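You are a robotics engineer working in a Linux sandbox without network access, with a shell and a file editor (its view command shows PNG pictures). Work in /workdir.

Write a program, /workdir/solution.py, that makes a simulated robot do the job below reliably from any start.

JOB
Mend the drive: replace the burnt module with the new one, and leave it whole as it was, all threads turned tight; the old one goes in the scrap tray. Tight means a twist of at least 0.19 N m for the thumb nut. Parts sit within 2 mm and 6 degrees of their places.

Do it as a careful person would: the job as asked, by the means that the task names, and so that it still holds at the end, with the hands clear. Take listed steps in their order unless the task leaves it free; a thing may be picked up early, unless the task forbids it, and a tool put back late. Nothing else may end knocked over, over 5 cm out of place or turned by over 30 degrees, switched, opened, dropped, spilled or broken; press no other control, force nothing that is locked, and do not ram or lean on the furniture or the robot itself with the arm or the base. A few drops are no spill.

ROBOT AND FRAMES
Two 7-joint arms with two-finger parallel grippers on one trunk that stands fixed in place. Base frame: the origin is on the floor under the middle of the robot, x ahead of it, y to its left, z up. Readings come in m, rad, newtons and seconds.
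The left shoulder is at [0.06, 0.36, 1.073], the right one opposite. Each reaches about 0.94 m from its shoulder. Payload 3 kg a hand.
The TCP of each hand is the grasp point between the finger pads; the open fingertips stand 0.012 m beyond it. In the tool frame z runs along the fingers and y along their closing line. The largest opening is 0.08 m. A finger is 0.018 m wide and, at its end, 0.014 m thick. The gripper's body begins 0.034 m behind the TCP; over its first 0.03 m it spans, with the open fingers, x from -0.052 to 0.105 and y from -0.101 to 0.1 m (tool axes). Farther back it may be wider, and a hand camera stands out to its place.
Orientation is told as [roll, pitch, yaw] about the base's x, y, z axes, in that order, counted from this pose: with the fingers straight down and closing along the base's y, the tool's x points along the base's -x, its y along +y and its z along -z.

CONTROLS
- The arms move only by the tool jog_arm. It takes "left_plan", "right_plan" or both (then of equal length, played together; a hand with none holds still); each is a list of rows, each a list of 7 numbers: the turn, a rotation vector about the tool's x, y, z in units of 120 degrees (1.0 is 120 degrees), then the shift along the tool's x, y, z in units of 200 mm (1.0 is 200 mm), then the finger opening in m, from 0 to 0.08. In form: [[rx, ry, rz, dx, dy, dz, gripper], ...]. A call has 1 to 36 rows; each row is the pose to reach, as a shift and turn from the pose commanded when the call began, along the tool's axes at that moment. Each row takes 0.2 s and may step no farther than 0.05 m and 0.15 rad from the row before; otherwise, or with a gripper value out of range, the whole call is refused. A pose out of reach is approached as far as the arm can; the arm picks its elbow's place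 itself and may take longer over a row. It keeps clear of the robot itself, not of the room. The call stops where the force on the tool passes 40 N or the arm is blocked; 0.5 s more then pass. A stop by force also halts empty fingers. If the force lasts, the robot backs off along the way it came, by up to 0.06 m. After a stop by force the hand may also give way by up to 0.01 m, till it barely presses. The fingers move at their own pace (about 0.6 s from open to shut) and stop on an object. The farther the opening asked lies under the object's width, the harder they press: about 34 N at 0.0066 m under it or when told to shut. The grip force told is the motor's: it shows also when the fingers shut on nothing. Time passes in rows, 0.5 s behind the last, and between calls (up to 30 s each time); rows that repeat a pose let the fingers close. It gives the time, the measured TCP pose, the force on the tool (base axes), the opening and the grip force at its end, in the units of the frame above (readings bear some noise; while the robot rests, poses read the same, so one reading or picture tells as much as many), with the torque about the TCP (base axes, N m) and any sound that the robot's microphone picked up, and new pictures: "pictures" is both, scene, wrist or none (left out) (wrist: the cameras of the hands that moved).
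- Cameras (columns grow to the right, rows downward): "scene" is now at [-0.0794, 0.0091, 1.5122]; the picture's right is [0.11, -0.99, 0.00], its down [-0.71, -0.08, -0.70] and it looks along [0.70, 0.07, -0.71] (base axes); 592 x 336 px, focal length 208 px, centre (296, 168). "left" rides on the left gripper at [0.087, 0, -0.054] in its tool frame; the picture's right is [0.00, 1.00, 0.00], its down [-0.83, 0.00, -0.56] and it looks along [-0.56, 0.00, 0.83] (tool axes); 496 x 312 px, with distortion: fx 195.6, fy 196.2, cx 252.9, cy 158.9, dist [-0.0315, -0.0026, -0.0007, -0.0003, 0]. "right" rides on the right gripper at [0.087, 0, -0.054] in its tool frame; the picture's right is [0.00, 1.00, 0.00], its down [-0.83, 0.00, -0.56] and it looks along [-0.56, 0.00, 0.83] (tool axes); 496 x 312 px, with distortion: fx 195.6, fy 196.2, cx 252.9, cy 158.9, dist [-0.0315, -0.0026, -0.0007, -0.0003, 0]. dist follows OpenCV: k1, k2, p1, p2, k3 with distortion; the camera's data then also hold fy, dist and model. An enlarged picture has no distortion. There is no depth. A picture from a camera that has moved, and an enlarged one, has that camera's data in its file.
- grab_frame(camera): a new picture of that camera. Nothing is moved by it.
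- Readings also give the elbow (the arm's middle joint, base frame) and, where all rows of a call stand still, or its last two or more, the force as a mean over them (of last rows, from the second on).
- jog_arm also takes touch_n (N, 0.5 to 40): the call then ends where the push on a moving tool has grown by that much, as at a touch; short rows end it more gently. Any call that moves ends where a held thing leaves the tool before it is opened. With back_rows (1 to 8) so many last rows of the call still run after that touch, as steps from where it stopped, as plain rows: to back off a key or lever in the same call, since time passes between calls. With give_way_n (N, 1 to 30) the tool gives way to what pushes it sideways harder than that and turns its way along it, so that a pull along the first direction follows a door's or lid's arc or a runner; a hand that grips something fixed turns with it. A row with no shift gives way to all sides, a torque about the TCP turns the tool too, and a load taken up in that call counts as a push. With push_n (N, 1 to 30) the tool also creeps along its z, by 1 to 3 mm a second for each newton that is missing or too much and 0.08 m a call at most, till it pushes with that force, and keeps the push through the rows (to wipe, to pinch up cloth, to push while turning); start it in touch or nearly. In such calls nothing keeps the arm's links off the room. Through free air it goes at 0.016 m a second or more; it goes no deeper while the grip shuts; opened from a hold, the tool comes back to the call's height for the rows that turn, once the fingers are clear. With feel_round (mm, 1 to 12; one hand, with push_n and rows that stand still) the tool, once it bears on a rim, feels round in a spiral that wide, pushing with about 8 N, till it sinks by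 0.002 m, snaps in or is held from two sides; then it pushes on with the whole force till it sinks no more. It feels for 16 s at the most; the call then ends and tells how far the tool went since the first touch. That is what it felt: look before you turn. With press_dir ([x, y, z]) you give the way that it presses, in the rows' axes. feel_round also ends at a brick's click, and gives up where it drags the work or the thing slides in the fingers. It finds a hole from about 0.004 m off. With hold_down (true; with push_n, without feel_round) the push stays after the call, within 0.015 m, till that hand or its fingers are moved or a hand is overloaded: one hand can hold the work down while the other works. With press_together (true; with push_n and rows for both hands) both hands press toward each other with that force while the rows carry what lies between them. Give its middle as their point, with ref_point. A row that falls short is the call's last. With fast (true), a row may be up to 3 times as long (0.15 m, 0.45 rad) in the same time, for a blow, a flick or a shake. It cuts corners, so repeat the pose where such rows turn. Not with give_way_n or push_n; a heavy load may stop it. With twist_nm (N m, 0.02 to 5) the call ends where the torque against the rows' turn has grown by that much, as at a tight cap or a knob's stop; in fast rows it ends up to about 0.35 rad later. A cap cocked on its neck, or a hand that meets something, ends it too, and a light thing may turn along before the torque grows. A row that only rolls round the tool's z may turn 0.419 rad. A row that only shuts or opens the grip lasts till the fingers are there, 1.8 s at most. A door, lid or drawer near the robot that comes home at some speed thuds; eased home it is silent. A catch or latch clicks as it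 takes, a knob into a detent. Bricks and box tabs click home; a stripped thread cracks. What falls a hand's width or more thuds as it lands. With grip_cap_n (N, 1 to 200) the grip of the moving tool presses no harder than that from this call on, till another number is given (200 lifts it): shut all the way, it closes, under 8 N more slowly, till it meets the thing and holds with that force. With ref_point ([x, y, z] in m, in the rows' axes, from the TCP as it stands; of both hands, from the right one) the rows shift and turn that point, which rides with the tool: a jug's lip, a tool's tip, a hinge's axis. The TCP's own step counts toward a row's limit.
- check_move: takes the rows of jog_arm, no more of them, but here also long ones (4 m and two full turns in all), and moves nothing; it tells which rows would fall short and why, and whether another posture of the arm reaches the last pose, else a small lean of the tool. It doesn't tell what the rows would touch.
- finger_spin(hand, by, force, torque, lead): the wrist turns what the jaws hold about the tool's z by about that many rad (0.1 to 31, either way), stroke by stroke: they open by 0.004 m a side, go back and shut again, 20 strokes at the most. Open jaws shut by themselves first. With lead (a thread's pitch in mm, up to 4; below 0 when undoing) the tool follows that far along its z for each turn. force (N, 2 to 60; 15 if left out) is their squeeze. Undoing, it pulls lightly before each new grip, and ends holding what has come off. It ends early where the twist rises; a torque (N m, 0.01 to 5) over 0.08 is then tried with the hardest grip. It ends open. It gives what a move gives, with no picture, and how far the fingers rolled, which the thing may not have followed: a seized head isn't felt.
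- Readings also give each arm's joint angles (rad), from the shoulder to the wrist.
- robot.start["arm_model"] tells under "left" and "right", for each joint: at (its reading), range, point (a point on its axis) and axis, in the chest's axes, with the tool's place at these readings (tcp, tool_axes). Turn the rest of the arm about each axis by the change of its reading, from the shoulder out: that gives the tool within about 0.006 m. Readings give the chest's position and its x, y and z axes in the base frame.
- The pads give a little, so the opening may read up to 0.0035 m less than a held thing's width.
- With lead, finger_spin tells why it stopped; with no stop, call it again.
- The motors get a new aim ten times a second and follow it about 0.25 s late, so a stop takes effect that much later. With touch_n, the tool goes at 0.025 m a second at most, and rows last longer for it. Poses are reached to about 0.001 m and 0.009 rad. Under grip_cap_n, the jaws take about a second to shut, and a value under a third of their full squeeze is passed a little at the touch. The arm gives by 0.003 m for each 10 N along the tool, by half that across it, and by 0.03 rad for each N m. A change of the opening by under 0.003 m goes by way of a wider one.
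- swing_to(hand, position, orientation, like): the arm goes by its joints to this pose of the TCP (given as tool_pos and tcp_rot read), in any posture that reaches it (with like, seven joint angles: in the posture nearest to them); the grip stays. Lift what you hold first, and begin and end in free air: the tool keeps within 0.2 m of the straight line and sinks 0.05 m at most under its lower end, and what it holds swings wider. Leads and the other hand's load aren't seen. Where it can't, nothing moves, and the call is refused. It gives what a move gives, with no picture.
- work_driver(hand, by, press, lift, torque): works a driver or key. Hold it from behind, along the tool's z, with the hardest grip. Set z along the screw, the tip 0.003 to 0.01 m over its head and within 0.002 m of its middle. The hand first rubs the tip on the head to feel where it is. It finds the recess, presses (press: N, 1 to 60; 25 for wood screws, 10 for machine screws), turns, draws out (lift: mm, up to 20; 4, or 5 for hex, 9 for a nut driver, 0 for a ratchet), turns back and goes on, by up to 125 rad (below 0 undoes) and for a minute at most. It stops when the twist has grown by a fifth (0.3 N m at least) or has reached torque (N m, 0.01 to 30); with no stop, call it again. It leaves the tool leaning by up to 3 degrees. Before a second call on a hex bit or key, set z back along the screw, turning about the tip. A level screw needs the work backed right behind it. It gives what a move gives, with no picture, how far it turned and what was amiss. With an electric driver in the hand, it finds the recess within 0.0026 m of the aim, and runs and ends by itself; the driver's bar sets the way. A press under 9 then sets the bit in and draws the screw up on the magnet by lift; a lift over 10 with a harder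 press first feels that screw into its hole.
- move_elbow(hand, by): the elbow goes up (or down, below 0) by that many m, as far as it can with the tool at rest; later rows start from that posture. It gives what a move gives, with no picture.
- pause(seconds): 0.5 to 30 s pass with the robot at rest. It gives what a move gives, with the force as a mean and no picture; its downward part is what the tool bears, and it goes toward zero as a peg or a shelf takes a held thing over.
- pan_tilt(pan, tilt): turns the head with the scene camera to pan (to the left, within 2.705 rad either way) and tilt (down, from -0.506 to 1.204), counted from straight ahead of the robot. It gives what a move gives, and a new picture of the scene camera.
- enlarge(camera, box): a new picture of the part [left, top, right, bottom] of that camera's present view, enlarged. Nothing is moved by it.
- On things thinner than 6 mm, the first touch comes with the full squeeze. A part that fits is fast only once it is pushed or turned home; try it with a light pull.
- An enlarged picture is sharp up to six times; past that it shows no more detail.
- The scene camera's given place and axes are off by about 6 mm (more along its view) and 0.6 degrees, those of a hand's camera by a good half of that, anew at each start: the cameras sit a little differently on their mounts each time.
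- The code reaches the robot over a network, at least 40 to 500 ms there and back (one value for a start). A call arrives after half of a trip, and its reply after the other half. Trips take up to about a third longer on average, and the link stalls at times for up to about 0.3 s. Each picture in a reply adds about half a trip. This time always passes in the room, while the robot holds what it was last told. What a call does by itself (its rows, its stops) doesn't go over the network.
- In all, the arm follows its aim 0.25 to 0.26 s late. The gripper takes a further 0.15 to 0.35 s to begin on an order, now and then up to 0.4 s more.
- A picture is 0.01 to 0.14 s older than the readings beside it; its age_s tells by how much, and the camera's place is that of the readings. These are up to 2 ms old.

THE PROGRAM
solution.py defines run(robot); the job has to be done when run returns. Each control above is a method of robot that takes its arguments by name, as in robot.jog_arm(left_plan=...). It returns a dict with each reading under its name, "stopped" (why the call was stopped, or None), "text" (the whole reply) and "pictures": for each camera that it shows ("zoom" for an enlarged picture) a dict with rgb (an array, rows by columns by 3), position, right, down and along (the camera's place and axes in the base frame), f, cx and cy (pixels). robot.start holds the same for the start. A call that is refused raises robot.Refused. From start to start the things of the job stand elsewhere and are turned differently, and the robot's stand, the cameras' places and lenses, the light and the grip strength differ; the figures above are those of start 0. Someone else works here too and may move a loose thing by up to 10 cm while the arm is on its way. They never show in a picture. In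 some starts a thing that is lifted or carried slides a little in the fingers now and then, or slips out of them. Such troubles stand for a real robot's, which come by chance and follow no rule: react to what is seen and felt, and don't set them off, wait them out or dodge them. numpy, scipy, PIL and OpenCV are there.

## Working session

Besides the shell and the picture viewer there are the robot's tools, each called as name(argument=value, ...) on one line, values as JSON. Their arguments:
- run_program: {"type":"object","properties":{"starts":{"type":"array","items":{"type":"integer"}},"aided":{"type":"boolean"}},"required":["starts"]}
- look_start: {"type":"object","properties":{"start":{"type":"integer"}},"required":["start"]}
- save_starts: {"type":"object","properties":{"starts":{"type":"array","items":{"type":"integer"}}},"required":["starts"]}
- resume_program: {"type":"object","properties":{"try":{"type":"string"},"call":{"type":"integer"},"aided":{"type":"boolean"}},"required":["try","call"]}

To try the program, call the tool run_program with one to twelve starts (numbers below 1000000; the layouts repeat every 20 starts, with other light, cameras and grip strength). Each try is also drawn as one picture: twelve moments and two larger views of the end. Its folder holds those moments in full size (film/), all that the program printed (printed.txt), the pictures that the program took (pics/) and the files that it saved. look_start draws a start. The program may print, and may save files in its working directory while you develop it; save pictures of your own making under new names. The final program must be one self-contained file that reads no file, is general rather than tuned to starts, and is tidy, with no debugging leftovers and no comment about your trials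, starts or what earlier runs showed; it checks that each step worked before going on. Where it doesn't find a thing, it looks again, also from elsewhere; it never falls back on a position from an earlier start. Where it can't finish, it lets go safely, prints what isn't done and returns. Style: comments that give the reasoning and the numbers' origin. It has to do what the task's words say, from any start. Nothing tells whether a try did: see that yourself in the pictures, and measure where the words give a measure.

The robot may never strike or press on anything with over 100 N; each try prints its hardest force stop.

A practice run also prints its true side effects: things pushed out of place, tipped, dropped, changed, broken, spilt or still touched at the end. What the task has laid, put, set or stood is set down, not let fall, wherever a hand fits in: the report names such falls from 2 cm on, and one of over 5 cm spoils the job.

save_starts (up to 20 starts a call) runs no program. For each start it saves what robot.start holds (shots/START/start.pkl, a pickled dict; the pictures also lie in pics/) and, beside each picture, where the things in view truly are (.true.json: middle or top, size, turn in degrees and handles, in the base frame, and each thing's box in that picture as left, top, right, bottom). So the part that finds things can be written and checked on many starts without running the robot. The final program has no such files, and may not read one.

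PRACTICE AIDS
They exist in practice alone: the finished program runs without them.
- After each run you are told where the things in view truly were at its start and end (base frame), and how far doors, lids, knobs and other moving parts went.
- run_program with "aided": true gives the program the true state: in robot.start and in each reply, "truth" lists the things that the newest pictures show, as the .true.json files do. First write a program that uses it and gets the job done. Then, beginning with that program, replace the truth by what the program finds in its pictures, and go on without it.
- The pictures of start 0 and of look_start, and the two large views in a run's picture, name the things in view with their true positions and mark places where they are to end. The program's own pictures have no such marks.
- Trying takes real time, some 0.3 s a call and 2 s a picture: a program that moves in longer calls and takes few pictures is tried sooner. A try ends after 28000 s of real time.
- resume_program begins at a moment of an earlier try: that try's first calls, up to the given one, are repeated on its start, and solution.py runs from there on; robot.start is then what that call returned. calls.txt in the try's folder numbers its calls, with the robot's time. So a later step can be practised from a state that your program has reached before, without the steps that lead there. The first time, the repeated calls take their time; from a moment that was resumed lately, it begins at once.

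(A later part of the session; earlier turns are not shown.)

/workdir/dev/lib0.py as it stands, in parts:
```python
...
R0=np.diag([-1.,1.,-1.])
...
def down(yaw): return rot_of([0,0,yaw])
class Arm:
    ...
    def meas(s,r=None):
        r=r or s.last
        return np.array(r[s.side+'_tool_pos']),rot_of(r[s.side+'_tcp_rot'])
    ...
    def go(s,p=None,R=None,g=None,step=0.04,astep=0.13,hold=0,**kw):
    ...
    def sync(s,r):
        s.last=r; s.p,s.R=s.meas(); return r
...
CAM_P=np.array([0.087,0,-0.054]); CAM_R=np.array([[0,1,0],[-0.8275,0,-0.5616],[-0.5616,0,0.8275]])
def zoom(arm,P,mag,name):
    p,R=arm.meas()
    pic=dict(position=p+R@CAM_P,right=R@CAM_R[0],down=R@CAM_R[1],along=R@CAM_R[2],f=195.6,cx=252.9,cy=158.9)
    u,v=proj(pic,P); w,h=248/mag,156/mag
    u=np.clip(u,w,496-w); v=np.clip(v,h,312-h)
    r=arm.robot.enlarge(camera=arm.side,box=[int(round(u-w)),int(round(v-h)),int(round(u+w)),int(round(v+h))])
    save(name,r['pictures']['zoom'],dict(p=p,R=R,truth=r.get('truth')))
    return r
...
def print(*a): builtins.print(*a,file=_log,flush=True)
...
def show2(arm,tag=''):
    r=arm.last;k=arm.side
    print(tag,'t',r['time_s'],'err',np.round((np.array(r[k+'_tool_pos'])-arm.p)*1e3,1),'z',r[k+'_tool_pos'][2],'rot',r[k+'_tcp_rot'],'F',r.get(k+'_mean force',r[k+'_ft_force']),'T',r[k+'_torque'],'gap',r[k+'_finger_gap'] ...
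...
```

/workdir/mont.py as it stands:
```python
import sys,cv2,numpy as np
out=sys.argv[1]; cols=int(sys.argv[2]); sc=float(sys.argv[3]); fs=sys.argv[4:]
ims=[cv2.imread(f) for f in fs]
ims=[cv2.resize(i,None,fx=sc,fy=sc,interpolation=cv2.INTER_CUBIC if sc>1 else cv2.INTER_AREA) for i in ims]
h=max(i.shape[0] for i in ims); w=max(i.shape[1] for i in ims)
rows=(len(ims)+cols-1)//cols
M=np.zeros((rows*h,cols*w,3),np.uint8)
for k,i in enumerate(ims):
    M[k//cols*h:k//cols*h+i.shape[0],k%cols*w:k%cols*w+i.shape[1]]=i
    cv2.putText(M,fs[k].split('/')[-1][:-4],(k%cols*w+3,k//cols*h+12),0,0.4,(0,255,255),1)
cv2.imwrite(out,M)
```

```bash
cd /workdir; for s in 3 17 19 0; do echo == $s; grep -v "^back\|^turn\|^wound\|^pause\|^\[\|^above\|^down" runs/007_start$s/log.txt | grep -v "^    " | sed 's/ q \[[^]]*\]//; s/; the commanded pose.*//; s/ rot \[[^]]*\]//' | cut -c1-200; done; grep -A3 "^back" runs/007_start0/log.txt | grep "motor drive"
```

```text
== 3
pull t 61.2 err [-0.6 -0.2 -1.1] z 0.843 F [1.16, -0.92, -4.06] T [-0.01, 0.04, 0.01] gap 0.0241 6.4 None []
pull t 70.0 err [-0.2  0.   0. ] z 0.8449 F [0.21, 0.09, -0.27] T [0.03, 0.0, 0.03] gap 0.0253 17.9 None []
lift t 71.2 err [-0.1 -0.2 -0.4] z 0.8645 F [-0.3, -0.5, -0.8] T [0.01, -0.01, 0.01] gap 0.0251 36.1 None []
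STOPPED stopped in row 5 (left hand): the force on the tool changed by as much as was asked
touch t 77.8 err [0. 0. 0.] z 0.7543 F [1.4, -0.6, 0.1] T [0.0, 0.04, -0.02] gap 0.0251 35.7 stopped in row 5 (left hand): the force on the tool changed by as much as was asked
pull t 136.6 err [-0.6  0.2 -1.4] z 0.8427 F [0.7, -0.33, -1.85] T [0.0, -0.06, -0.02] gap 0.0239 9.4 None []
pull t 145.8 err [-0.9  0.4  0.1] z 0.845 F [-0.04, -0.17, -0.12] T [-0.01, -0.03, 0.0] gap 0.0252 18.4 None []
lift t 146.9 err [-1.  -1.1 -0.5] z 0.8644 F [0.3, -0.1, 0.1] T [-0.02, -0.01, -0.01] gap 0.0249 35.5 None []
STOPPED stopped in row 5 (left hand): the force on the tool changed by as much as was asked
touch t 153.5 err [0. 0. 0.] z 0.7537 F [-0.2, 0.2, -0.7] T [0.01, -0.03, 0.03] gap 0.0249 36.1 stopped in row 5 (left hand): the force on the tool changed by as much as was asked
at finger guard t 163.5 err [-0.3  1.9  0. ] z 0.8265 F [0.2, 0.3, 0.2] T [-0.03, -0.02, -0.03] gap 0.0698 0.1 None []
grip t 165.2 err [0.9 1.4 0.5] z 0.827 F [2.35, -0.3, 0.33] T [0.0, -0.01, 0.0] gap 0.0494 36.7 None []
lift t 166.8 err [-0.2  1.1  0.2] z 0.8557 F [0.04, 0.15, -0.05] T [-0.01, -0.02, -0.01] gap 0.0494 36.8 None []
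STOPPED stopped in row 4 (left hand): the force on the tool changed by as much as was asked
touch t 172.3 err [0. 0. 0.] z 0.7536 F [0.4, -0.7, -0.6] T [-0.01, 0.0, -0.02] gap 0.0494 37.1 stopped in row 4 (left hand): the force on the tool changed by as much as was asked
at drive fan t 182.3 err [-1.5  0.3 -1.2] z 0.8103 F [-0.1, 0.3, 0.2] T [0.02, 0.0, 0.02] gap 0.0701 0.0 None []
grip t 183.9 err [-0.6  0.3 -0.6] z 0.8109 F [2.4, -0.52, 0.25] T [0.0, 0.01, -0.04] gap 0.0493 37.0 None []
lift t 186.0 err [ 0.1 -0.2 -0.3] z 0.8552 F [-0.26, 0.21, -0.14] T [-0.04, 0.0, 0.03] gap 0.0493 37.1 None []
STOPPED stopped in row 4 (left hand): the force on the tool changed by as much as was asked
touch t 191.7 err [0. 0. 0.] z 0.7526 F [-0.6, -0.5, 0.0] T [0.05, -0.01, -0.03] gap 0.0493 36.6 stopped in row 4 (left hand): the force on the tool changed by as much as was asked
at drive heat sink t 201.9 err [0.2 2.2 1.2] z 0.7887 F [0.5, 0.5, 2.4] T [-0.09, 0.06, 0.02] gap 0.0703 0.1 None []
grip t 203.7 err [0.3 2.  1. ] z 0.7885 F [2.91, -1.8, 1.6] T [-0.02, 0.1, 0.0] gap 0.0499 37.7 None []
lift t 206.2 err [ 0.7  0.  -0.9] z 0.8546 F [-0.31, 0.15, -0.85] T [0.0, 0.01, 0.0] gap 0.0499 37.1 None []
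STOPPED stopped in row 4 (left hand): the force on the tool changed by as much as was asked
touch t 211.8 err [0. 0. 0.] z 0.7547 F [-0.3, 0.0, -0.8] T [-0.03, -0.02, 0.04] gap 0.0499 36.9 stopped in row 4 (left hand): the force on the tool changed by as much as was asked
STOPPED stopped in row 7 (left hand): the force on the tool passed its limit at 40 N (the readings are from after the stop)
at burnt module t 222.4 err [0. 0. 0.] z 0.7888 F [-1.2, 0.7, 1.9] T [-0.06, 0.02, -0.05] gap 0.0696 0.1 stopped in row 7 (left hand): the force on the tool passed its limit at 40 N (the readings are 
grip t 224.0 err [-0.1 -0.1  0. ] z 0.7888 F [0.0, 0.17, 0.35] T [0.01, -0.01, 0.01] gap 0.0 29.5 None []
lift t 226.6 err [-0.2  0.1  0.3] z 0.8593 F [0.09, 0.31, 0.31] T [0.02, 0.01, -0.01] gap 0.0 28.4 None []
STOPPED stopped in row 4 (left hand): the force on the tool changed by as much as was asked
touch t 232.5 err [0. 0. 0.] z 0.756 F [1.1, 0.9, 0.0] T [0.0, 0.03, 0.02] gap 0.0 28.8 stopped in row 4 (left hand): the force on the tool changed by as much as was asked
== 17
pull t 67.2 err [-0.4  0.6 -0.4] z 0.8437 F [-3.97, 2.43, 1.25] T [0.02, 0.02, 0.02] gap 0.0238 14.8 None []
pull t 76.2 err [-0.6 -0.1 -0.3] z 0.8446 F [-2.45, -0.03, -0.59] T [0.0, 0.01, 0.02] gap 0.025 24.5 None []
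lift t 77.5 err [ 0.8 -1.2 -0.2] z 0.8647 F [-1.1, -0.3, -0.2] T [0.0, 0.03, 0.0] gap 0.0248 42.9 None []
STOPPED stopped in row 5 (left hand): the force on the tool changed by as much as was asked
touch t 84.9 err [0. 0. 0.] z 0.7523 F [0.0, 0.1, 1.0] T [-0.02, -0.01, 0.0] gap 0.0248 43.1 stopped in row 5 (left hand): the force on the tool changed by as much as was asked
pull t 147.4 err [-0.4 -0.4 -1.1] z 0.843 F [0.86, -2.15, -2.25] T [0.01, 0.0, -0.04] gap 0.025 21.1 None []
pull t 156.9 err [-0.6 -0.1 -0.2] z 0.8447 F [0.26, 0.38, 0.69] T [0.03, 0.02, -0.01] gap 0.0238 15.2 None []
lift t 158.2 err [-0.8 -0.1  0.2] z 0.8651 F [0.5, -0.1, 0.0] T [-0.02, -0.03, 0.01] gap 0.0233 33.7 None []
STOPPED stopped in row 5 (left hand): the force on the tool passed its limit at 40 N (the readings are from after the stop)
touch t 165.4 err [0. 0. 0.] z 0.7524 F [-0.3, 0.6, -0.7] T [-0.03, 0.01, -0.01] gap 0.0233 33.7 stopped in row 5 (left hand): the force on the tool passed its limit at 40 N (the readings are from aft
at finger guard t 177.2 err [-0.2 -0.4 -0.4] z 0.8261 F [-0.1, -0.7, 0.1] T [0.02, 0.03, -0.02] gap 0.0706 0.2 None []
grip t 179.1 err [-0.2 -0.4 -0.5] z 0.826 F [-0.11, 0.07, -0.22] T [0.01, -0.01, -0.01] gap 0.0492 44.4 None []
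lift t 181.1 err [0.1 1.1 0.2] z 0.8557 F [-0.06, 0.07, 0.12] T [0.01, -0.02, 0.03] gap 0.0492 43.4 None []
STOPPED stopped in row 3 (left hand): the force on the tool changed by as much as was asked
touch t 185.9 err [0. 0. 0.] z 0.7551 F [0.2, 0.3, -0.1] T [-0.01, -0.01, 0.01] gap 0.0492 43.8 stopped in row 3 (left hand): the force on the tool changed by as much as was asked
at drive fan t 197.9 err [-2.   1.7 -1. ] z 0.8105 F [0.5, -1.8, 0.0] T [0.01, 0.01, 0.03] gap 0.0699 0.2 None []
grip t 199.8 err [-1.7  1.8 -1. ] z 0.8105 F [1.25, -0.19, 0.22] T [0.03, -0.01, 0.02] gap 0.049 44.2 None []
lift t 202.2 err [-1.9  0.4  1.1] z 0.8566 F [-0.03, 0.2, 0.11] T [-0.01, -0.02, -0.01] gap 0.049 44.0 None []
STOPPED stopped in row 4 (left hand): the force on the tool changed by as much as was asked
touch t 207.1 err [0. 0. 0.] z 0.7524 F [-0.2, 1.1, 0.3] T [0.04, 0.01, -0.02] gap 0.049 43.8 stopped in row 4 (left hand): the force on the tool changed by as much as was asked
STOPPED stopped in row 6 (left hand): the force on the tool passed its limit at 40 N (the readings are from after the stop)
at drive heat sink t 219.4 err [0. 0. 0.] z 0.7884 F [0.2, -0.2, 0.3] T [0.0, 0.04, 0.0] gap 0.0704 0.1 stopped in row 6 (left hand): the force on the tool passed its limit at 40 N (the readings are f
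grip t 221.0 err [ 0.2  0.2 -0.1] z 0.7883 F [0.22, 0.44, 0.04] T [-0.05, -0.02, 0.02] gap 0.0498 43.9 None []
lift t 223.8 err [-0.2 -0.2  0.9] z 0.8564 F [0.04, 0.05, -0.95] T [-0.01, 0.0, 0.01] gap 0.0498 43.9 None []
STOPPED stopped in row 4 (left hand): the force on the tool changed by as much as was asked
touch t 228.6 err [0. 0. 0.] z 0.7547 F [-0.1, 0.3, -0.3] T [-0.02, -0.03, 0.06] gap 0.0498 44.4 stopped in row 4 (left hand): the force on the tool changed by as much as was asked
STOPPED stopped in row 7 (left hand): the force on the tool passed its limit at 40 N (the readings are from after the stop)
at burnt module t 241.2 err [0. 0. 0.] z 0.7885 F [-1.4, 1.2, 2.3] T [-0.13, -0.03, -0.03] gap 0.0697 0.1 stopped in row 7 (left hand): the force on the tool passed its limit at 40 N (the readings are
grip t 242.7 err [-0.4 -0.5  0.2] z 0.7887 F [0.14, -0.02, 0.7] T [0.01, 0.01, 0.02] gap 0.0 32.0 None []
lift t 245.7 err [ 0.  -0.5  0.3] z 0.8593 F [-0.04, 0.29, -0.16] T [-0.01, -0.02, -0.02] gap 0.0 32.1 None []
STOPPED stopped in row 4 (left hand): the force on the tool changed by as much as was asked
touch t 251.1 err [0. 0. 0.] z 0.7564 F [0.3, 0.7, 0.2] T [0.01, -0.01, -0.01] gap 0.0 32.1 stopped in row 4 (left hand): the force on the tool changed by as much as was asked
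== 19
pull t 64.8 err [ 0.4  0.1 -1.3] z 0.8428 F [-5.52, 3.31, -1.72] T [-0.02, -0.06, 0.03] gap 0.0241 9.2 None []
pull t 73.7 err [ 0.  -0.1 -0.7] z 0.8442 F [0.23, 0.01, 0.01] T [0.02, 0.0, -0.01] gap 0.0254 17.6 None []
lift t 75.0 err [-0.1  0.  -0.3] z 0.8646 F [-0.1, -0.8, -0.5] T [-0.01, 0.03, 0.02] gap 0.025 34.5 None []
STOPPED stopped in row 5 (left hand): the force on the tool changed by as much as was asked
touch t 81.7 err [0. 0. 0.] z 0.7541 F [-0.3, 0.7, 0.5] T [0.01, -0.01, 0.01] gap 0.025 34.6 stopped in row 5 (left hand): the force on the tool changed by as much as was asked
pull t 143.8 err [ 0.4  0.8 -1. ] z 0.8431 F [-0.05, 2.57, -1.12] T [-0.02, -0.03, 0.01] gap 0.0237 12.3 None []
lift t 145.1 err [-0.5 -1.  -1. ] z 0.8631 F [0.8, 0.1, -12.8] T [-0.01, 0.19, -0.04] gap 0.0237 29.0 None []
STOPPED stopped in row 2 (left hand): the force on the tool passed its limit at 40 N (the readings are from after the stop)
STOPPED stopped in row 2 (left hand): the force on the tool changed by as much as was asked
touch t 151.2 err [0. 0. 0.] z 0.8553 F [1.9, -0.7, -9.1] T [-0.14, 0.07, -0.01] gap 0.0238 22.2 stopped in row 2 (left hand): the force on the tool changed by as much as was asked
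at finger guard t 162.8 err [ 0.1  0.  -0.1] z 0.8264 F [0.0, -0.3, -0.1] T [-0.01, -0.02, 0.04] gap 0.0697 0.1 None []
grip t 164.5 err [ 0.1 -0.3  0.1] z 0.8266 F [0.45, -1.62, 0.06] T [-0.02, 0.02, 0.06] gap 0.0495 35.8 None []
lift t 166.4 err [ 0.  -0.5 -1.3] z 0.8542 F [-0.23, -0.06, -12.79] T [0.06, -0.05, 0.02] gap 0.0495 36.4 None []
STOPPED stopped in row 3 (left hand): the force on the tool passed its limit at 40 N (the readings are from after the stop)
STOPPED stopped in row 2 (left hand): the force on the tool changed by as much as was asked
touch t 173.9 err [0. 0. 0.] z 0.8229 F [0.4, -0.7, -6.0] T [0.13, 0.15, -0.02] gap 0.0494 35.0 stopped in row 2 (left hand): the force on the tool changed by as much as was asked
STOPPED stopped in row 17 (left hand): the force on the tool passed its limit at 46 N (the readings are from after the stop)
at drive fan t 187.6 err [0. 0. 0.] z 0.8338 F [-0.1, -0.3, 0.0] T [0.05, -0.08, 0.0] gap 0.0708 0.0 stopped in row 17 (left hand): the force on the tool passed its limit at 46 N (the readings are fro
grip t 189.0 err [2.  0.7 0.9] z 0.8347 F [-0.34, -0.26, -0.02] T [-0.01, -0.01, 0.04] gap 0.0002 28.3 None []
lift t 190.8 err [2.4 0.7 0.5] z 0.856 F [-0.04, -0.29, -0.23] T [0.0, -0.03, 0.0] gap 0.0002 28.3 None []
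STOPPED stopped in row 4 (left hand): the force on the tool changed by as much as was asked
touch t 194.8 err [0. 0. 0.] z 0.7527 F [-0.1, 0.4, -0.4] T [0.0, 0.0, -0.03] gap 0.0002 27.9 stopped in row 4 (left hand): the force on the tool changed by as much as was asked
at drive heat sink t 208.1 err [ 0.1  0.7 -1.1] z 0.7864 F [0.0, -0.1, -0.7] T [0.0, -0.01, -0.03] gap 0.0703 0.0 None ['heard: thud, thud']
grip t 209.5 err [ 0.1  0.7 -1.2] z 0.7863 F [-0.31, -0.1, -0.12] T [0.02, 0.02, -0.01] gap 0.0001 25.6 None []
lift t 212.1 err [ 0.  -1.2 -0.7] z 0.8548 F [-0.17, -0.23, 0.08] T [-0.04, -0.03, 0.03] gap 0.0001 25.1 None []
STOPPED stopped in row 4 (left hand): the force on the tool changed by as much as was asked
touch t 217.0 err [0. 0. 0.] z 0.7525 F [0.6, 0.0, 0.6] T [0.0, -0.01, -0.01] gap 0.0001 26.0 stopped in row 4 (left hand): the force on the tool changed by as much as was asked
== 0
pull t 68.5 err [-9.7  3.6  2.2] z 0.8463 F [1.83, -0.51, -2.85] T [-0.02, -0.03, 0.04] gap 0.0252 16.6 None []
pull t 77.4 err [-9.6  4.2  3.2] z 0.8481 F [-0.09, -0.07, -2.32] T [0.0, -0.03, -0.03] gap 0.0248 12.3 None []
pull t 86.8 err [-9.4  3.7  4.4] z 0.8501 F [0.1, 0.28, -0.65] T [-0.01, 0.0, 0.01] gap 0.0238 9.8 None []
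lift t 88.5 err [-9.2  3.3  4.6] z 0.8703 F [0.3, -0.5, 0.9] T [0.01, -0.03, 0.02] gap 0.0235 19.8 None []
STOPPED stopped in row 4 (left hand): the force on the tool changed by as much as was asked
touch t 95.4 err [0. 0. 0.] z 0.7592 F [-0.3, -0.4, 0.3] T [0.04, 0.02, -0.03] gap 0.0235 19.9 stopped in row 4 (left hand): the force on the tool changed by as much as was asked
pull t 156.8 err [-0.6  1.  -1.3] z 0.8428 F [0.8, -0.59, -4.45] T [0.01, -0.01, 0.02] gap 0.0248 16.0 None []
pull t 165.9 err [-0.4  1.   0.7] z 0.8456 F [0.07, -0.01, 0.38] T [0.0, 0.02, 0.0] gap 0.0237 8.5 None []
lift t 167.7 err [-0.7  1.   0.8] z 0.8657 F [0.1, 0.0, 0.0] T [0.0, 0.02, 0.0] gap 0.0234 19.3 None []
STOPPED stopped in row 5 (left hand): the force on the tool changed by as much as was asked
touch t 174.5 err [0. 0. 0.] z 0.7552 F [-0.3, 0.0, 1.0] T [-0.01, 0.01, -0.01] gap 0.0233 20.3 stopped in row 5 (left hand): the force on the tool changed by as much as was asked
at finger guard t 185.1 err [-0.6 -0.8 -0.4] z 0.8261 F [1.1, -0.5, -0.2] T [-0.01, 0.0, 0.03] gap 0.0698 0.1 None []
grip t 186.8 err [-0.5 -0.8 -0.2] z 0.8263 F [0.08, -0.06, -0.04] T [0.0, 0.05, 0.0] gap 0.0489 34.0 None []
lift t 188.6 err [-0.9 -0.1 -0.3] z 0.8552 F [0.01, 0.6, -0.08] T [-0.02, -0.01, 0.0] gap 0.0489 34.1 None []
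STOPPED stopped in row 4 (left hand): the force on the tool changed by as much as was asked
touch t 194.5 err [0. 0. 0.] z 0.7535 F [0.3, 0.7, 0.0] T [0.01, 0.0, 0.0] gap 0.0489 33.8 stopped in row 4 (left hand): the force on the tool changed by as much as was asked
at drive fan t 205.3 err [ 0.1  0.2 -0.4] z 0.8111 F [0.5, -0.8, 0.3] T [0.01, -0.01, 0.01] gap 0.0702 0.0 None []
grip t 207.0 err [ 0.1  0.2 -0.3] z 0.8112 F [-0.01, 0.02, -0.07] T [-0.03, -0.02, -0.01] gap 0.0492 33.9 None []
lift t 209.2 err [-0.2 -0.1 -0.4] z 0.8551 F [-0.19, -0.12, 0.06] T [0.01, -0.01, 0.02] gap 0.0492 33.6 None []
STOPPED stopped in row 4 (left hand): the force on the tool changed by as much as was asked
touch t 215.1 err [0. 0. 0.] z 0.7532 F [0.6, 0.0, 0.3] T [0.05, 0.03, 0.04] gap 0.0492 33.3 stopped in row 4 (left hand): the force on the tool changed by as much as was asked
at drive heat sink t 226.2 err [0.7 1.1 1.1] z 0.7886 F [-2.3, 1.7, 3.3] T [-0.19, 0.05, -0.1] gap 0.0704 0.0 None []
grip t 228.2 err [0.3 0.7 1. ] z 0.7885 F [-1.12, 1.01, 4.34] T [-0.17, 0.13, -0.05] gap 0.0498 33.7 None []
lift t 230.8 err [-0.3  0.6 -0.8] z 0.8547 F [0.0, 0.33, -0.98] T [0.0, -0.04, 0.02] gap 0.0498 34.0 None []
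STOPPED stopped in row 4 (left hand): the force on the tool changed by as much as was asked
touch t 236.6 err [0. 0. 0.] z 0.7545 F [-0.6, -0.8, 0.3] T [-0.01, 0.04, -0.01] gap 0.0498 34.1 stopped in row 4 (left hand): the force on the tool changed by as much as was asked
at burnt module t 247.9 err [ 3.5 -2.3 10.9] z 0.7879 F [-5.7, 1.0, 19.1] T [-0.5, 0.21, -0.23] gap 0.0702 0.0 None []
grip t 249.5 err [ 3.7 -2.4 10.9] z 0.7879 F [-5.95, 1.44, 20.61] T [-0.51, 0.41, -0.22] gap 0.0 26.3 None []
lift t 252.5 err [ 1.5 -0.8 -0.9] z 0.8581 F [0.06, -0.06, 0.38] T [0.03, 0.02, -0.01] gap 0.0 26.6 None []
STOPPED stopped in row 4 (left hand): the force on the tool changed by as much as was asked
touch t 258.6 err [0. 0. 0.] z 0.7564 F [-0.5, -0.8, 0.5] T [0.0, 0.01, 0.01] gap 0.0 26.3 stopped in row 4 (left hand): the force on the tool changed by as much as was asked
    motor drive [0.807, 0.094, 0.787] -130.0 0 [0.74, 0.833]
    motor drive [0.807, 0.094, 0.787] -130.0 0 [0.74, 0.833]
    motor drive [0.807, 0.094, 0.787] -130.0 0 [0.74, 0.833]
    motor drive [0.807, 0.094, 0.787] -130.0 0 [0.74, 0.833]
    motor drive [0.807, 0.098, 0.787] -131.0 0 [0.74, 0.833]
    motor drive [0.807, 0.098, 0.787] -131.0 0 [0.74, 0.833]
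    motor drive [0.808, 0.099, 0.787] -131.0 0 [0.74, 0.833]
```

View /workdir/runs/007_start17/film.png

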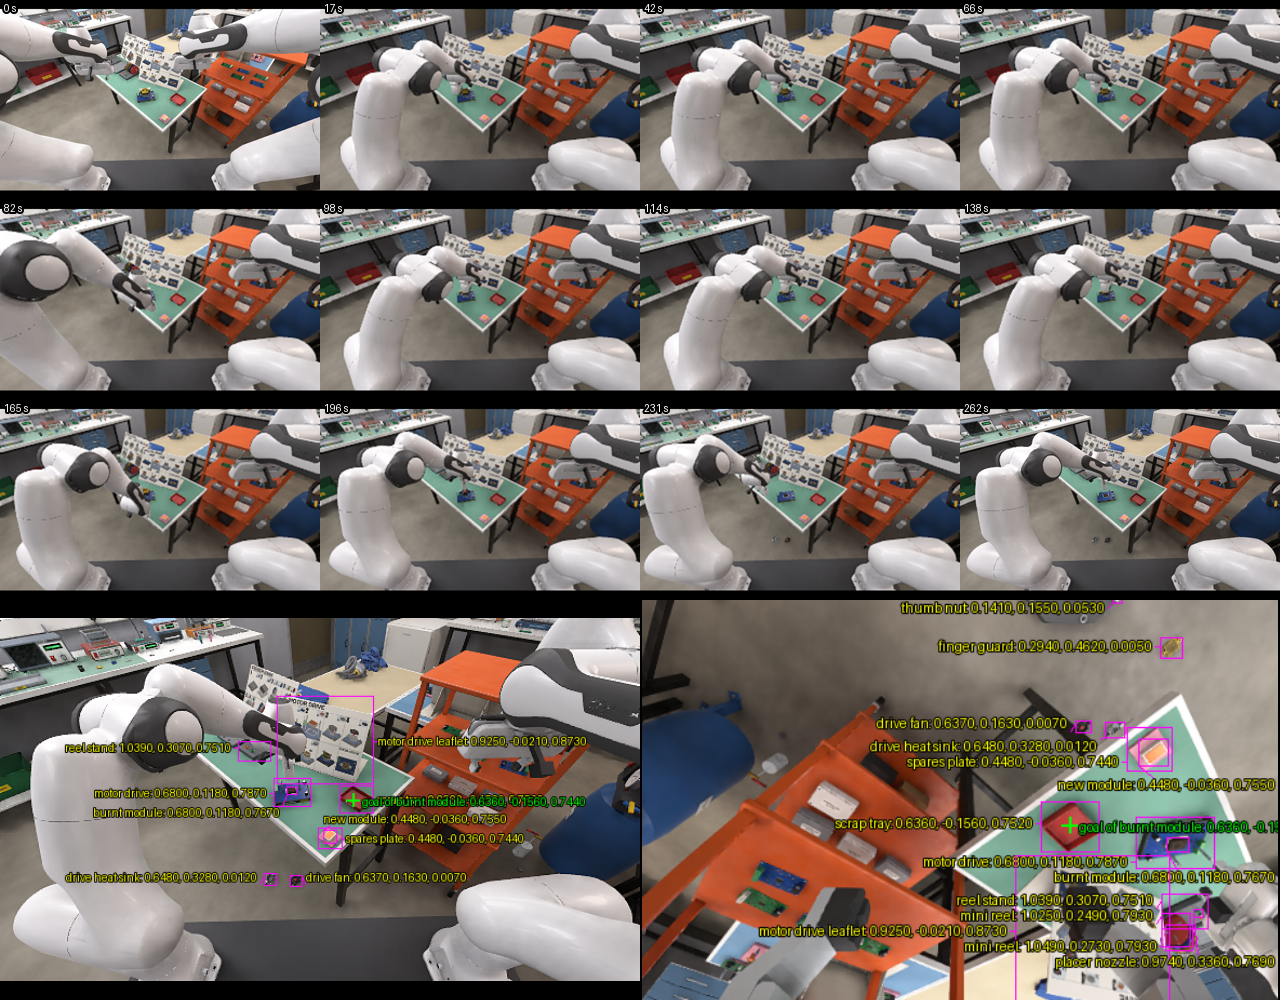

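```bash
cd /workdir; R=runs/007_start3; python3 mont.py v/a.png 4 0.95 $R/p{0,1,2}_{on0,on1,held,table}.png $R/p3_{on0,on1,grip}.png $R/n0_table.png; grep -n "" $R/calls.txt | sed -n 118,130p
```

```text
118:118 214.1 s enlarge
119:119 215.0 s jog_arm
120:120 216.9 s jog_arm
121:121 217.0 s enlarge
122:122 220.4 s jog_arm
123:123 220.5 s enlarge
124:124 222.4 s jog_arm
125:125 224.0 s jog_arm
126:126 224.0 s enlarge
127:127 226.6 s jog_arm
128:128 226.7 s enlarge
129:129 229.7 s jog_arm
130:130 230.8 s jog_arm
```

View /workdir/v/a.png

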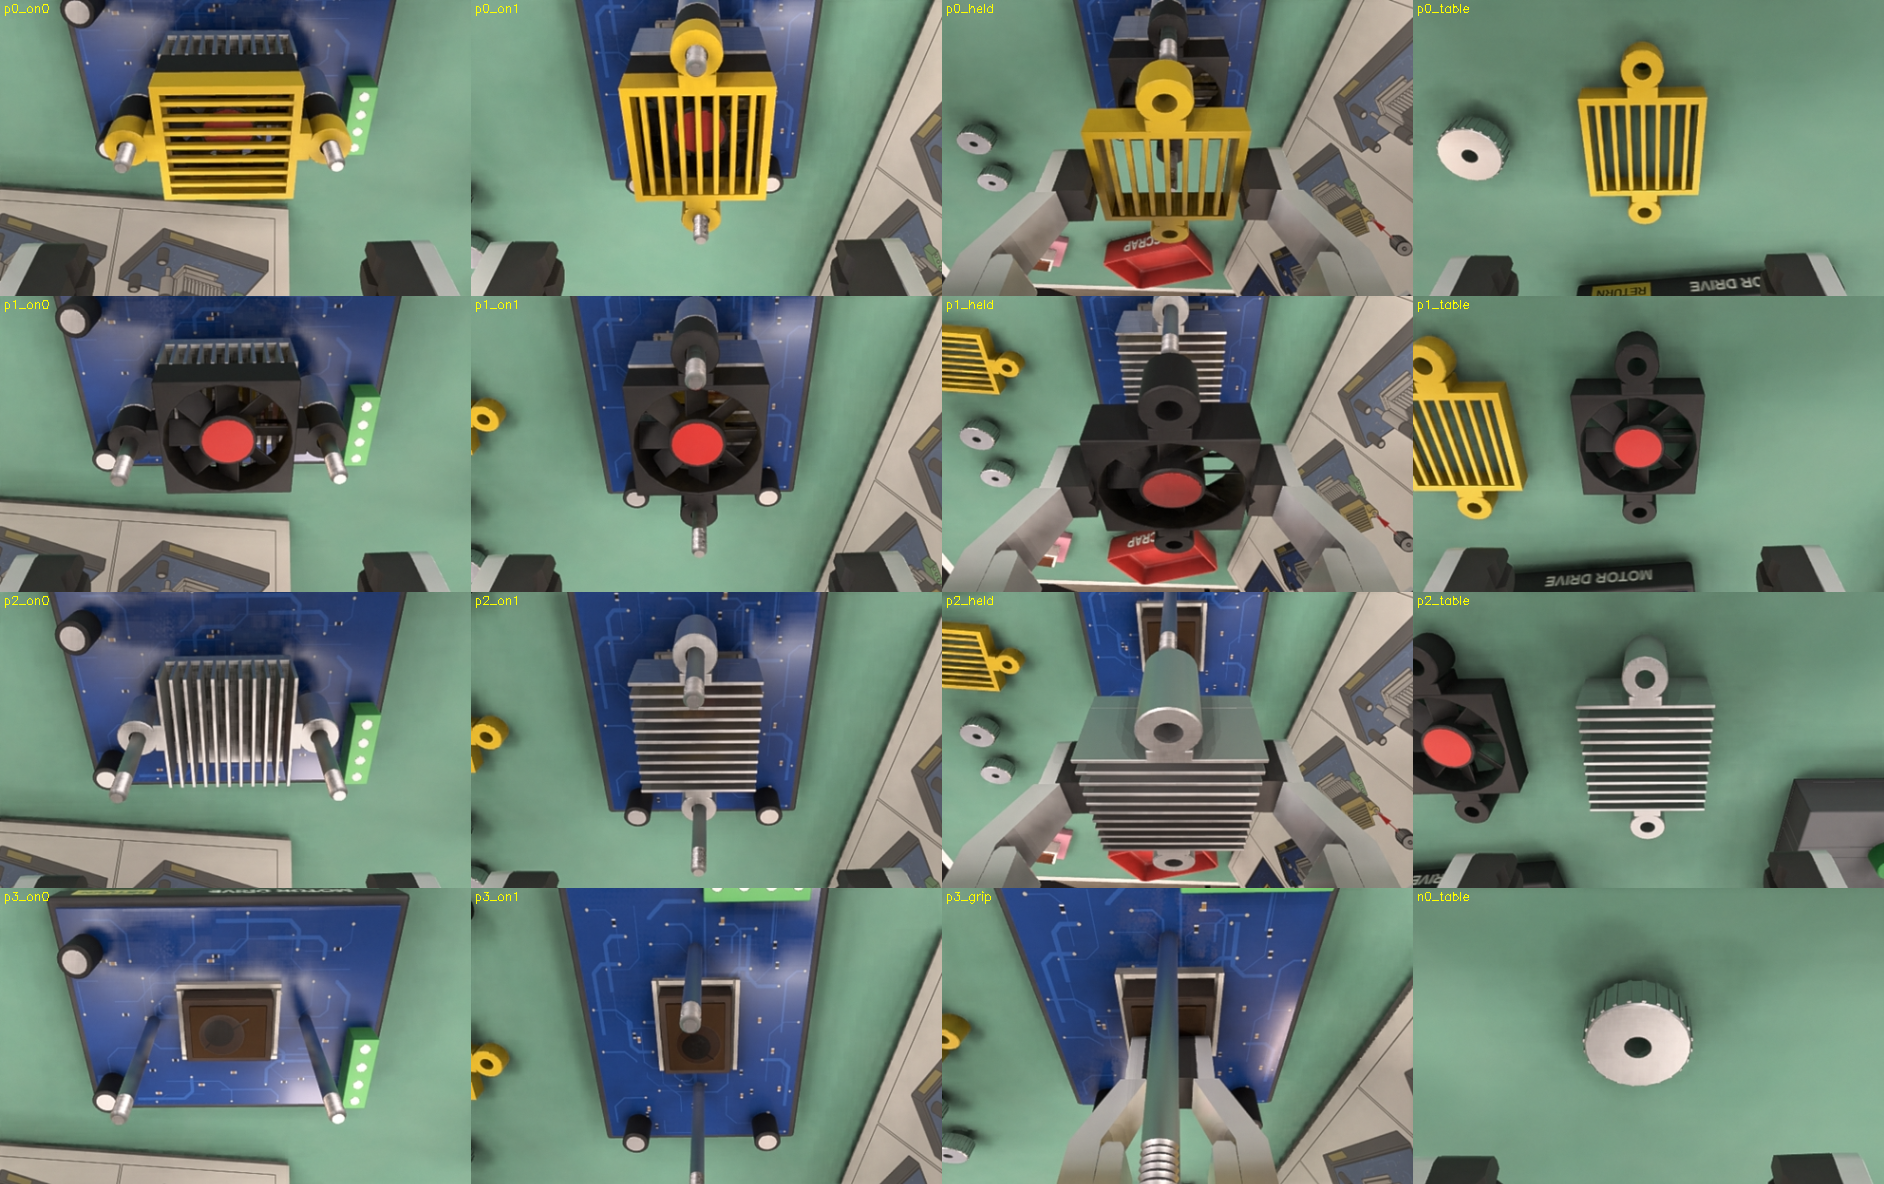

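```bash
cd /workdir; cat > dev/e6.py <<'E'
def run(robot):
    L=Arm(robot,'left'); Rr=Arm(robot,'right')
    c=np.array([0.766,0.139,0.]); yaw=np.radians(-129); u=np.array([np.cos(yaw),np.sin(yaw),0])
    L.go([0.55,0.1,0.95],down(-np.pi/2*0),g=0.04)
    # the right camera looks level along +y at the left hand
    Rc=np.array([[1,0,0],[0,0,-1],[0,1,0.]])   # rows: right, down, along
    R=Rc.T@CAM_R
    cam=np.array([0.55,-0.14,1.0])
    r=robot.swing_to(hand='right',position=list(cam-R@CAM_P),orientation=list(Rot.from_matrix(R@R0).as_euler('xyz'))); Rr.sync(r); show2(Rr)
    for i,y in enumerate([0,-np.pi/2,-np.pi]):
        L.go(R=down(y),hold=1)
        r=zoom(Rr,[0.55,0.1,0.99],1.7,f'hand{i}'); print(L.meas())
    Rr.go(Rr.p+[-0.1,-0.2,0.1])
    stud=c+u*0.036
    for side in (-1,1):
        # tool x = -(cos, sin)(yaw): with the yaw of the drive it points from the cap-side stud to the middle
        R=down(yaw+np.pi if side<0 else yaw)
        L.go(stud+u*0.04+[0,0,0.86],R,g=0.02)
        for d in (0.02,0.026,0.031,0.036,0.041,0.046,0.051,0.056):
            L.go(stud+u*d+[0,0,0.803],hold=1)
            L.go(stud+u*d+[0,0,0.776],step=0.005,touch_n=3)
            p,RR=L.meas(); print('probe',np.round(RR.T@(stud+[0,0,0.8335]-p)*1e3,1),L.last['stopped'] is not None)
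            L.go(stud+u*d+[0,0,0.803])
        L.go(L.p+[0,0,0.06])
E
cat dev/lib0.py dev/e6.py > solution.py
```

```text
(no output)
```

resume_program(try="runs/007_start3", call=123, aided=true)

```text
start 3: the program crashed; ended at 225 s after 2 calls; force stops 0; side effects: none; picture: runs/008_start3/film.png
truly, at the start (base frame, m): motor drive middle [0.768, 0.138, 0.787], turned -129.0 degrees; new module middle [0.445, 0.008, 0.755], turned -60.0 degrees; drive heat sink middle [0.768, 0.138, 0.786], turned -129.0 degrees; drive fan middle [0.768, 0.138, 0.805], turned -129.0 degrees; finger guard middle [0.768, 0.138, 0.818], turned -129.0 degrees; thumb nut middle [0.791, 0.166, 0.83], turned -129.0 degrees; thumb nut middle [0.746, 0.11, 0.83], turned -129.0 degrees; scrap tray top [0.558, -0.093, 0.744], turned 166.0 degrees; scrap tray middle [0.558, -0.093, 0.752], turned 166.0 degrees; spares plate middle [0.445, 0.008, 0.744], turned -150.0 degrees; motor drive leaflet middle [0.798, -0.119, 0.873], turned -135.0 degrees
truly, at the end (base frame, m): motor drive middle [0.766, 0.139, 0.787], turned -129.0 degrees; new module middle [0.445, 0.008, 0.755], turned -60.0 degrees; drive heat sink middle [0.748, 0.33, 0.752], turned -45.0 degrees; drive fan middle [0.688, 0.272, 0.747], turned -45.0 degrees; finger guard middle [0.633, 0.216, 0.745], turned -45.0 degrees; thumb nut middle [0.544, 0.127, 0.747], turned -132.0 degrees; thumb nut middle [0.583, 0.166, 0.747], turned -138.0 degrees; burnt module middle [0.765, 0.139, 0.767], turned -129.0 degrees; scrap tray top [0.558, -0.093, 0.744], turned 166.0 degrees; spares plate middle [0.445, 0.008, 0.744], turned -150.0 degrees; scrap tray middle [0.558, -0.093, 0.752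], turned 166.0 degrees; motor drive leaflet middle [0.798, -0.119, 0.873], turned -135.0 degrees; mini reel middle [0.919, 0.285, 0.793], turned -135.0 degrees
Traceback (most recent call last):
  File "solution.py", line 88, in run
    r=robot.swing_to(hand='right',position=list(cam-R@CAM_P),orientation=list(Rot.from_matrix(R@R0).as_euler('xyz'))); Rr.sync(r); show2(Rr)
Refused: it found no way there; nothing moved
```

```bash
cd /workdir; grep -v STOPPED runs/008_start3/log.txt | cut -c1-200; python3 mont.py v/a.png 3 1.25 runs/008_start3/hand?.png
```

```text
[ WARN:0@0.005] global loadsave.cpp:275 findDecoder imread_('runs/008_start3/hand?.png'): can't open/read file: check file path/integrity
Traceback (most recent call last):
  File "/workdir/mont.py", line 4, in <module>
    ims=[cv2.resize(i,None,fx=sc,fy=sc,interpolation=cv2.INTER_CUBIC if sc>1 else cv2.INTER_AREA) for i in ims]
         ~~~~~~~~~~^^^^^^^^^^^^^^^^^^^^^^^^^^^^^^^^^^^^^^^^^^^^^^^^^^^^^^^^^^^^^^^^^^^^^^^^^^^^^^
cv2.error: OpenCV(4.12.0) /io/opencv/modules/imgproc/src/resize.cpp:4208: error: (-215:Assertion failed) !ssize.empty() in function 'resize'
```

View /workdir/v/a.png

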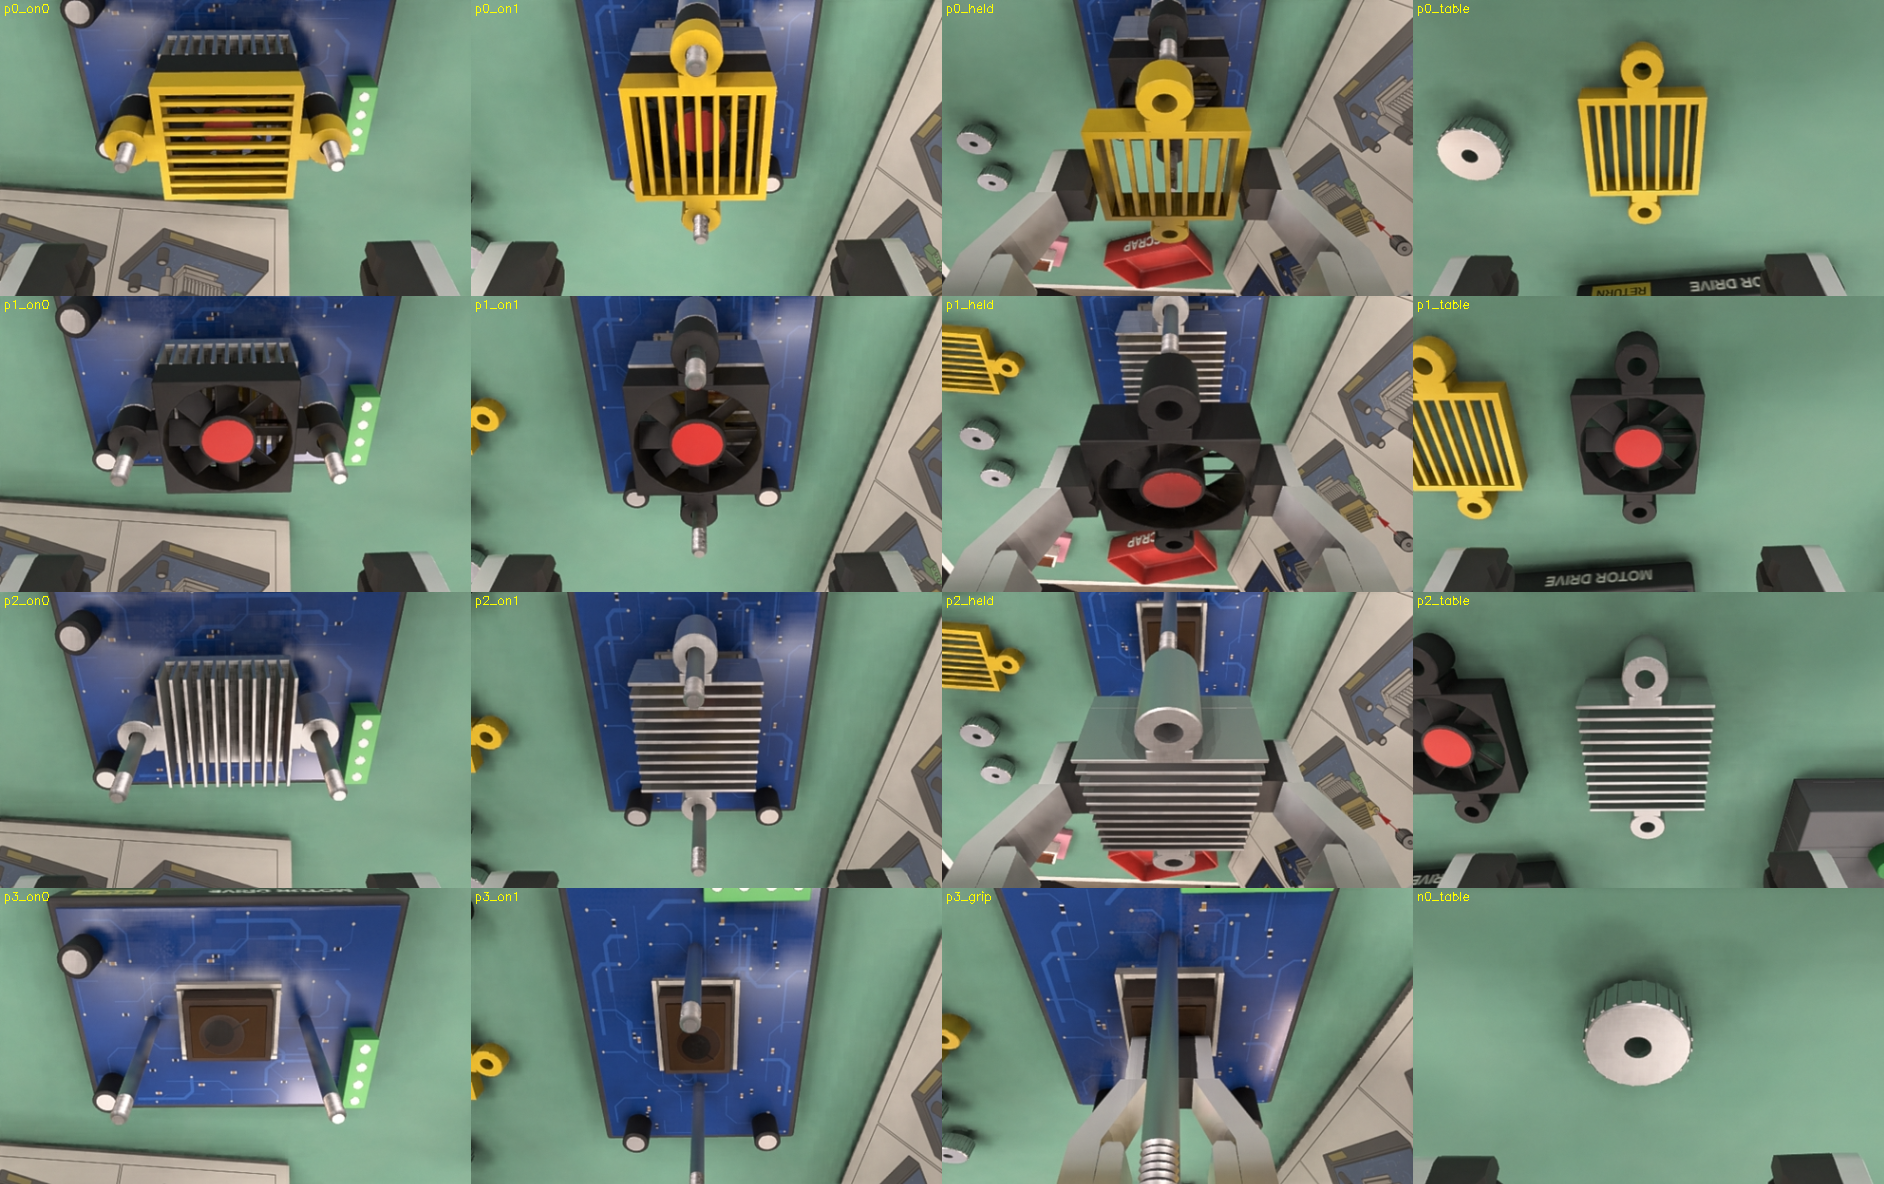

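```bash
cd /workdir; python3 - <<'E'
s=open('dev/e6.py').read()
s=s.replace("np.array([[1,0,0],[0,0,-1],[0,1,0.]])","np.array([[-1,0,0],[0,0,1],[0,1,0.]])").replace("cam=np.array([0.55,-0.14,1.0])","cam=np.array([0.55,-0.2,1.0])")
s=s.replace("    r=robot.swing_to(hand='right',position=list(cam-R@CAM_P),orientation=list(Rot.from_matrix(R@R0).as_euler('xyz'))); Rr.sync(r); show2(Rr)","    Rr.go(cam-R@CAM_P,R); show2(Rr)").replace("1.7,f'hand","2.2,f'hand")
open('dev/e6.py','w').write(s)
E
cat dev/lib0.py dev/e6.py > solution.py
```

```text
(no output)
```

resume_program(try="runs/007_start3", call=123, aided=true)

```text
start 3: the program ran to its end; ended at 302 s after 61 calls; force stops 0; side effects: none; picture: runs/009_start3/film.png
truly, at the start (base frame, m): motor drive middle [0.768, 0.138, 0.787], turned -129.0 degrees; new module middle [0.445, 0.008, 0.755], turned -60.0 degrees; drive heat sink middle [0.768, 0.138, 0.786], turned -129.0 degrees; drive fan middle [0.768, 0.138, 0.805], turned -129.0 degrees; finger guard middle [0.768, 0.138, 0.818], turned -129.0 degrees; thumb nut middle [0.791, 0.166, 0.83], turned -129.0 degrees; thumb nut middle [0.746, 0.11, 0.83], turned -129.0 degrees; scrap tray top [0.558, -0.093, 0.744], turned 166.0 degrees; scrap tray middle [0.558, -0.093, 0.752], turned 166.0 degrees; spares plate middle [0.445, 0.008, 0.744], turned -150.0 degrees; motor drive leaflet middle [0.798, -0.119, 0.873], turned -135.0 degrees
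truly, at the end (base frame, m): motor drive middle [0.766, 0.139, 0.787], turned -129.0 degrees; new module middle [0.445, 0.008, 0.755], turned -60.0 degrees; drive heat sink middle [0.748, 0.33, 0.752], turned -45.0 degrees; drive fan middle [0.688, 0.272, 0.747], turned -45.0 degrees; finger guard middle [0.633, 0.216, 0.745], turned -45.0 degrees; thumb nut middle [0.544, 0.127, 0.747], turned -132.0 degrees; thumb nut middle [0.583, 0.166, 0.747], turned -138.0 degrees; burnt module middle [0.765, 0.139, 0.767], turned -129.0 degrees; scrap tray top [0.558, -0.093, 0.744], turned 166.0 degrees; motor drive leaflet middle [0.798, -0.119, 0.873], turned -135.0 degrees; scrap tray middle [0.558, -0.093, 0.752], turned 166.0 degrees; spares plate middle [0.445, 0.008, 0.744], turned -150.0 degrees; mini reel middle [0.919, 0.285, 0.793], turned -135.0 degrees; mini reel middle [0.943, 0.309, 0.793], turned -135.0 degrees; placer nozzle middle [0.868, 0.371, 0.769], turned -135.0 degrees; reel stand middle [0.933, 0.343, 0.751], turned -135.0 degrees
```

```bash
cd /workdir; grep -v STOPPED runs/009_start3/log.txt | cut -c1-200; python3 mont.py v/a.png 3 1.25 runs/009_start3/hand?.png
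```

```text
 t 228.0 err [-0.5 -1.1  0.7] z 1.0424 rot [0.007, -0.975, 1.569] F [0.7, -1.5, -0.3] T [0.05, -0.03, -0.01] gap 0.08 0.0 q [1.894, -0.817, -1.517, 2.379, 0.239, 0.504, -1.506] None []
(array([0.5493, 0.0995, 0.9506]), array([[-0.9999875 , -0.00301198,  0.00399095],
       [-0.00299997,  0.99999096,  0.00301198],
       [-0.00399999,  0.00299997, -0.9999875 ]]))
(array([0.55  , 0.1005, 0.9504]), array([[-1.79631146e-03,  9.99998387e-01, -7.18528415e-06],
       [ 9.99990387e-01,  1.79632583e-03,  3.99998288e-03],
       [ 3.99998933e-03,  4.33680869e-19, -9.99992000e-01]]))
(array([0.5501, 0.1003, 0.9505]), array([[ 0.99999673, -0.00160064, -0.00199361],
       [-0.00159265, -0.99999072,  0.00400317],
       [-0.002     , -0.00399998, -0.99999   ]]))
probe [-10.7 -76.3  -5.5] False
probe [-17.6 -76.3  -5.3] False
probe [-21.8 -76.2  -4.4] False
probe [-26.1 -76.9  -4.7] False
probe [-32.2 -76.5  -5.3] False
probe [-37.4 -76.9  -4.4] False
probe [-42.6 -76.6  -4.3] False
probe [-46.8 -76.4  -5. ] False
probe [-69.3 -75.7  -2.8] False
probe [-63.1 -76.2  -2.3] False
probe [-56.7 -75.   -2.6] False
probe [-52.2 -75.4  -2.2] False
probe [-48.3 -76.2  -1.8] False
probe [-41.5 -75.1  -1.1] False
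probe [-36.5 -75.9  -2.1] False
probe [-32.5 -75.   -1.2] False
```

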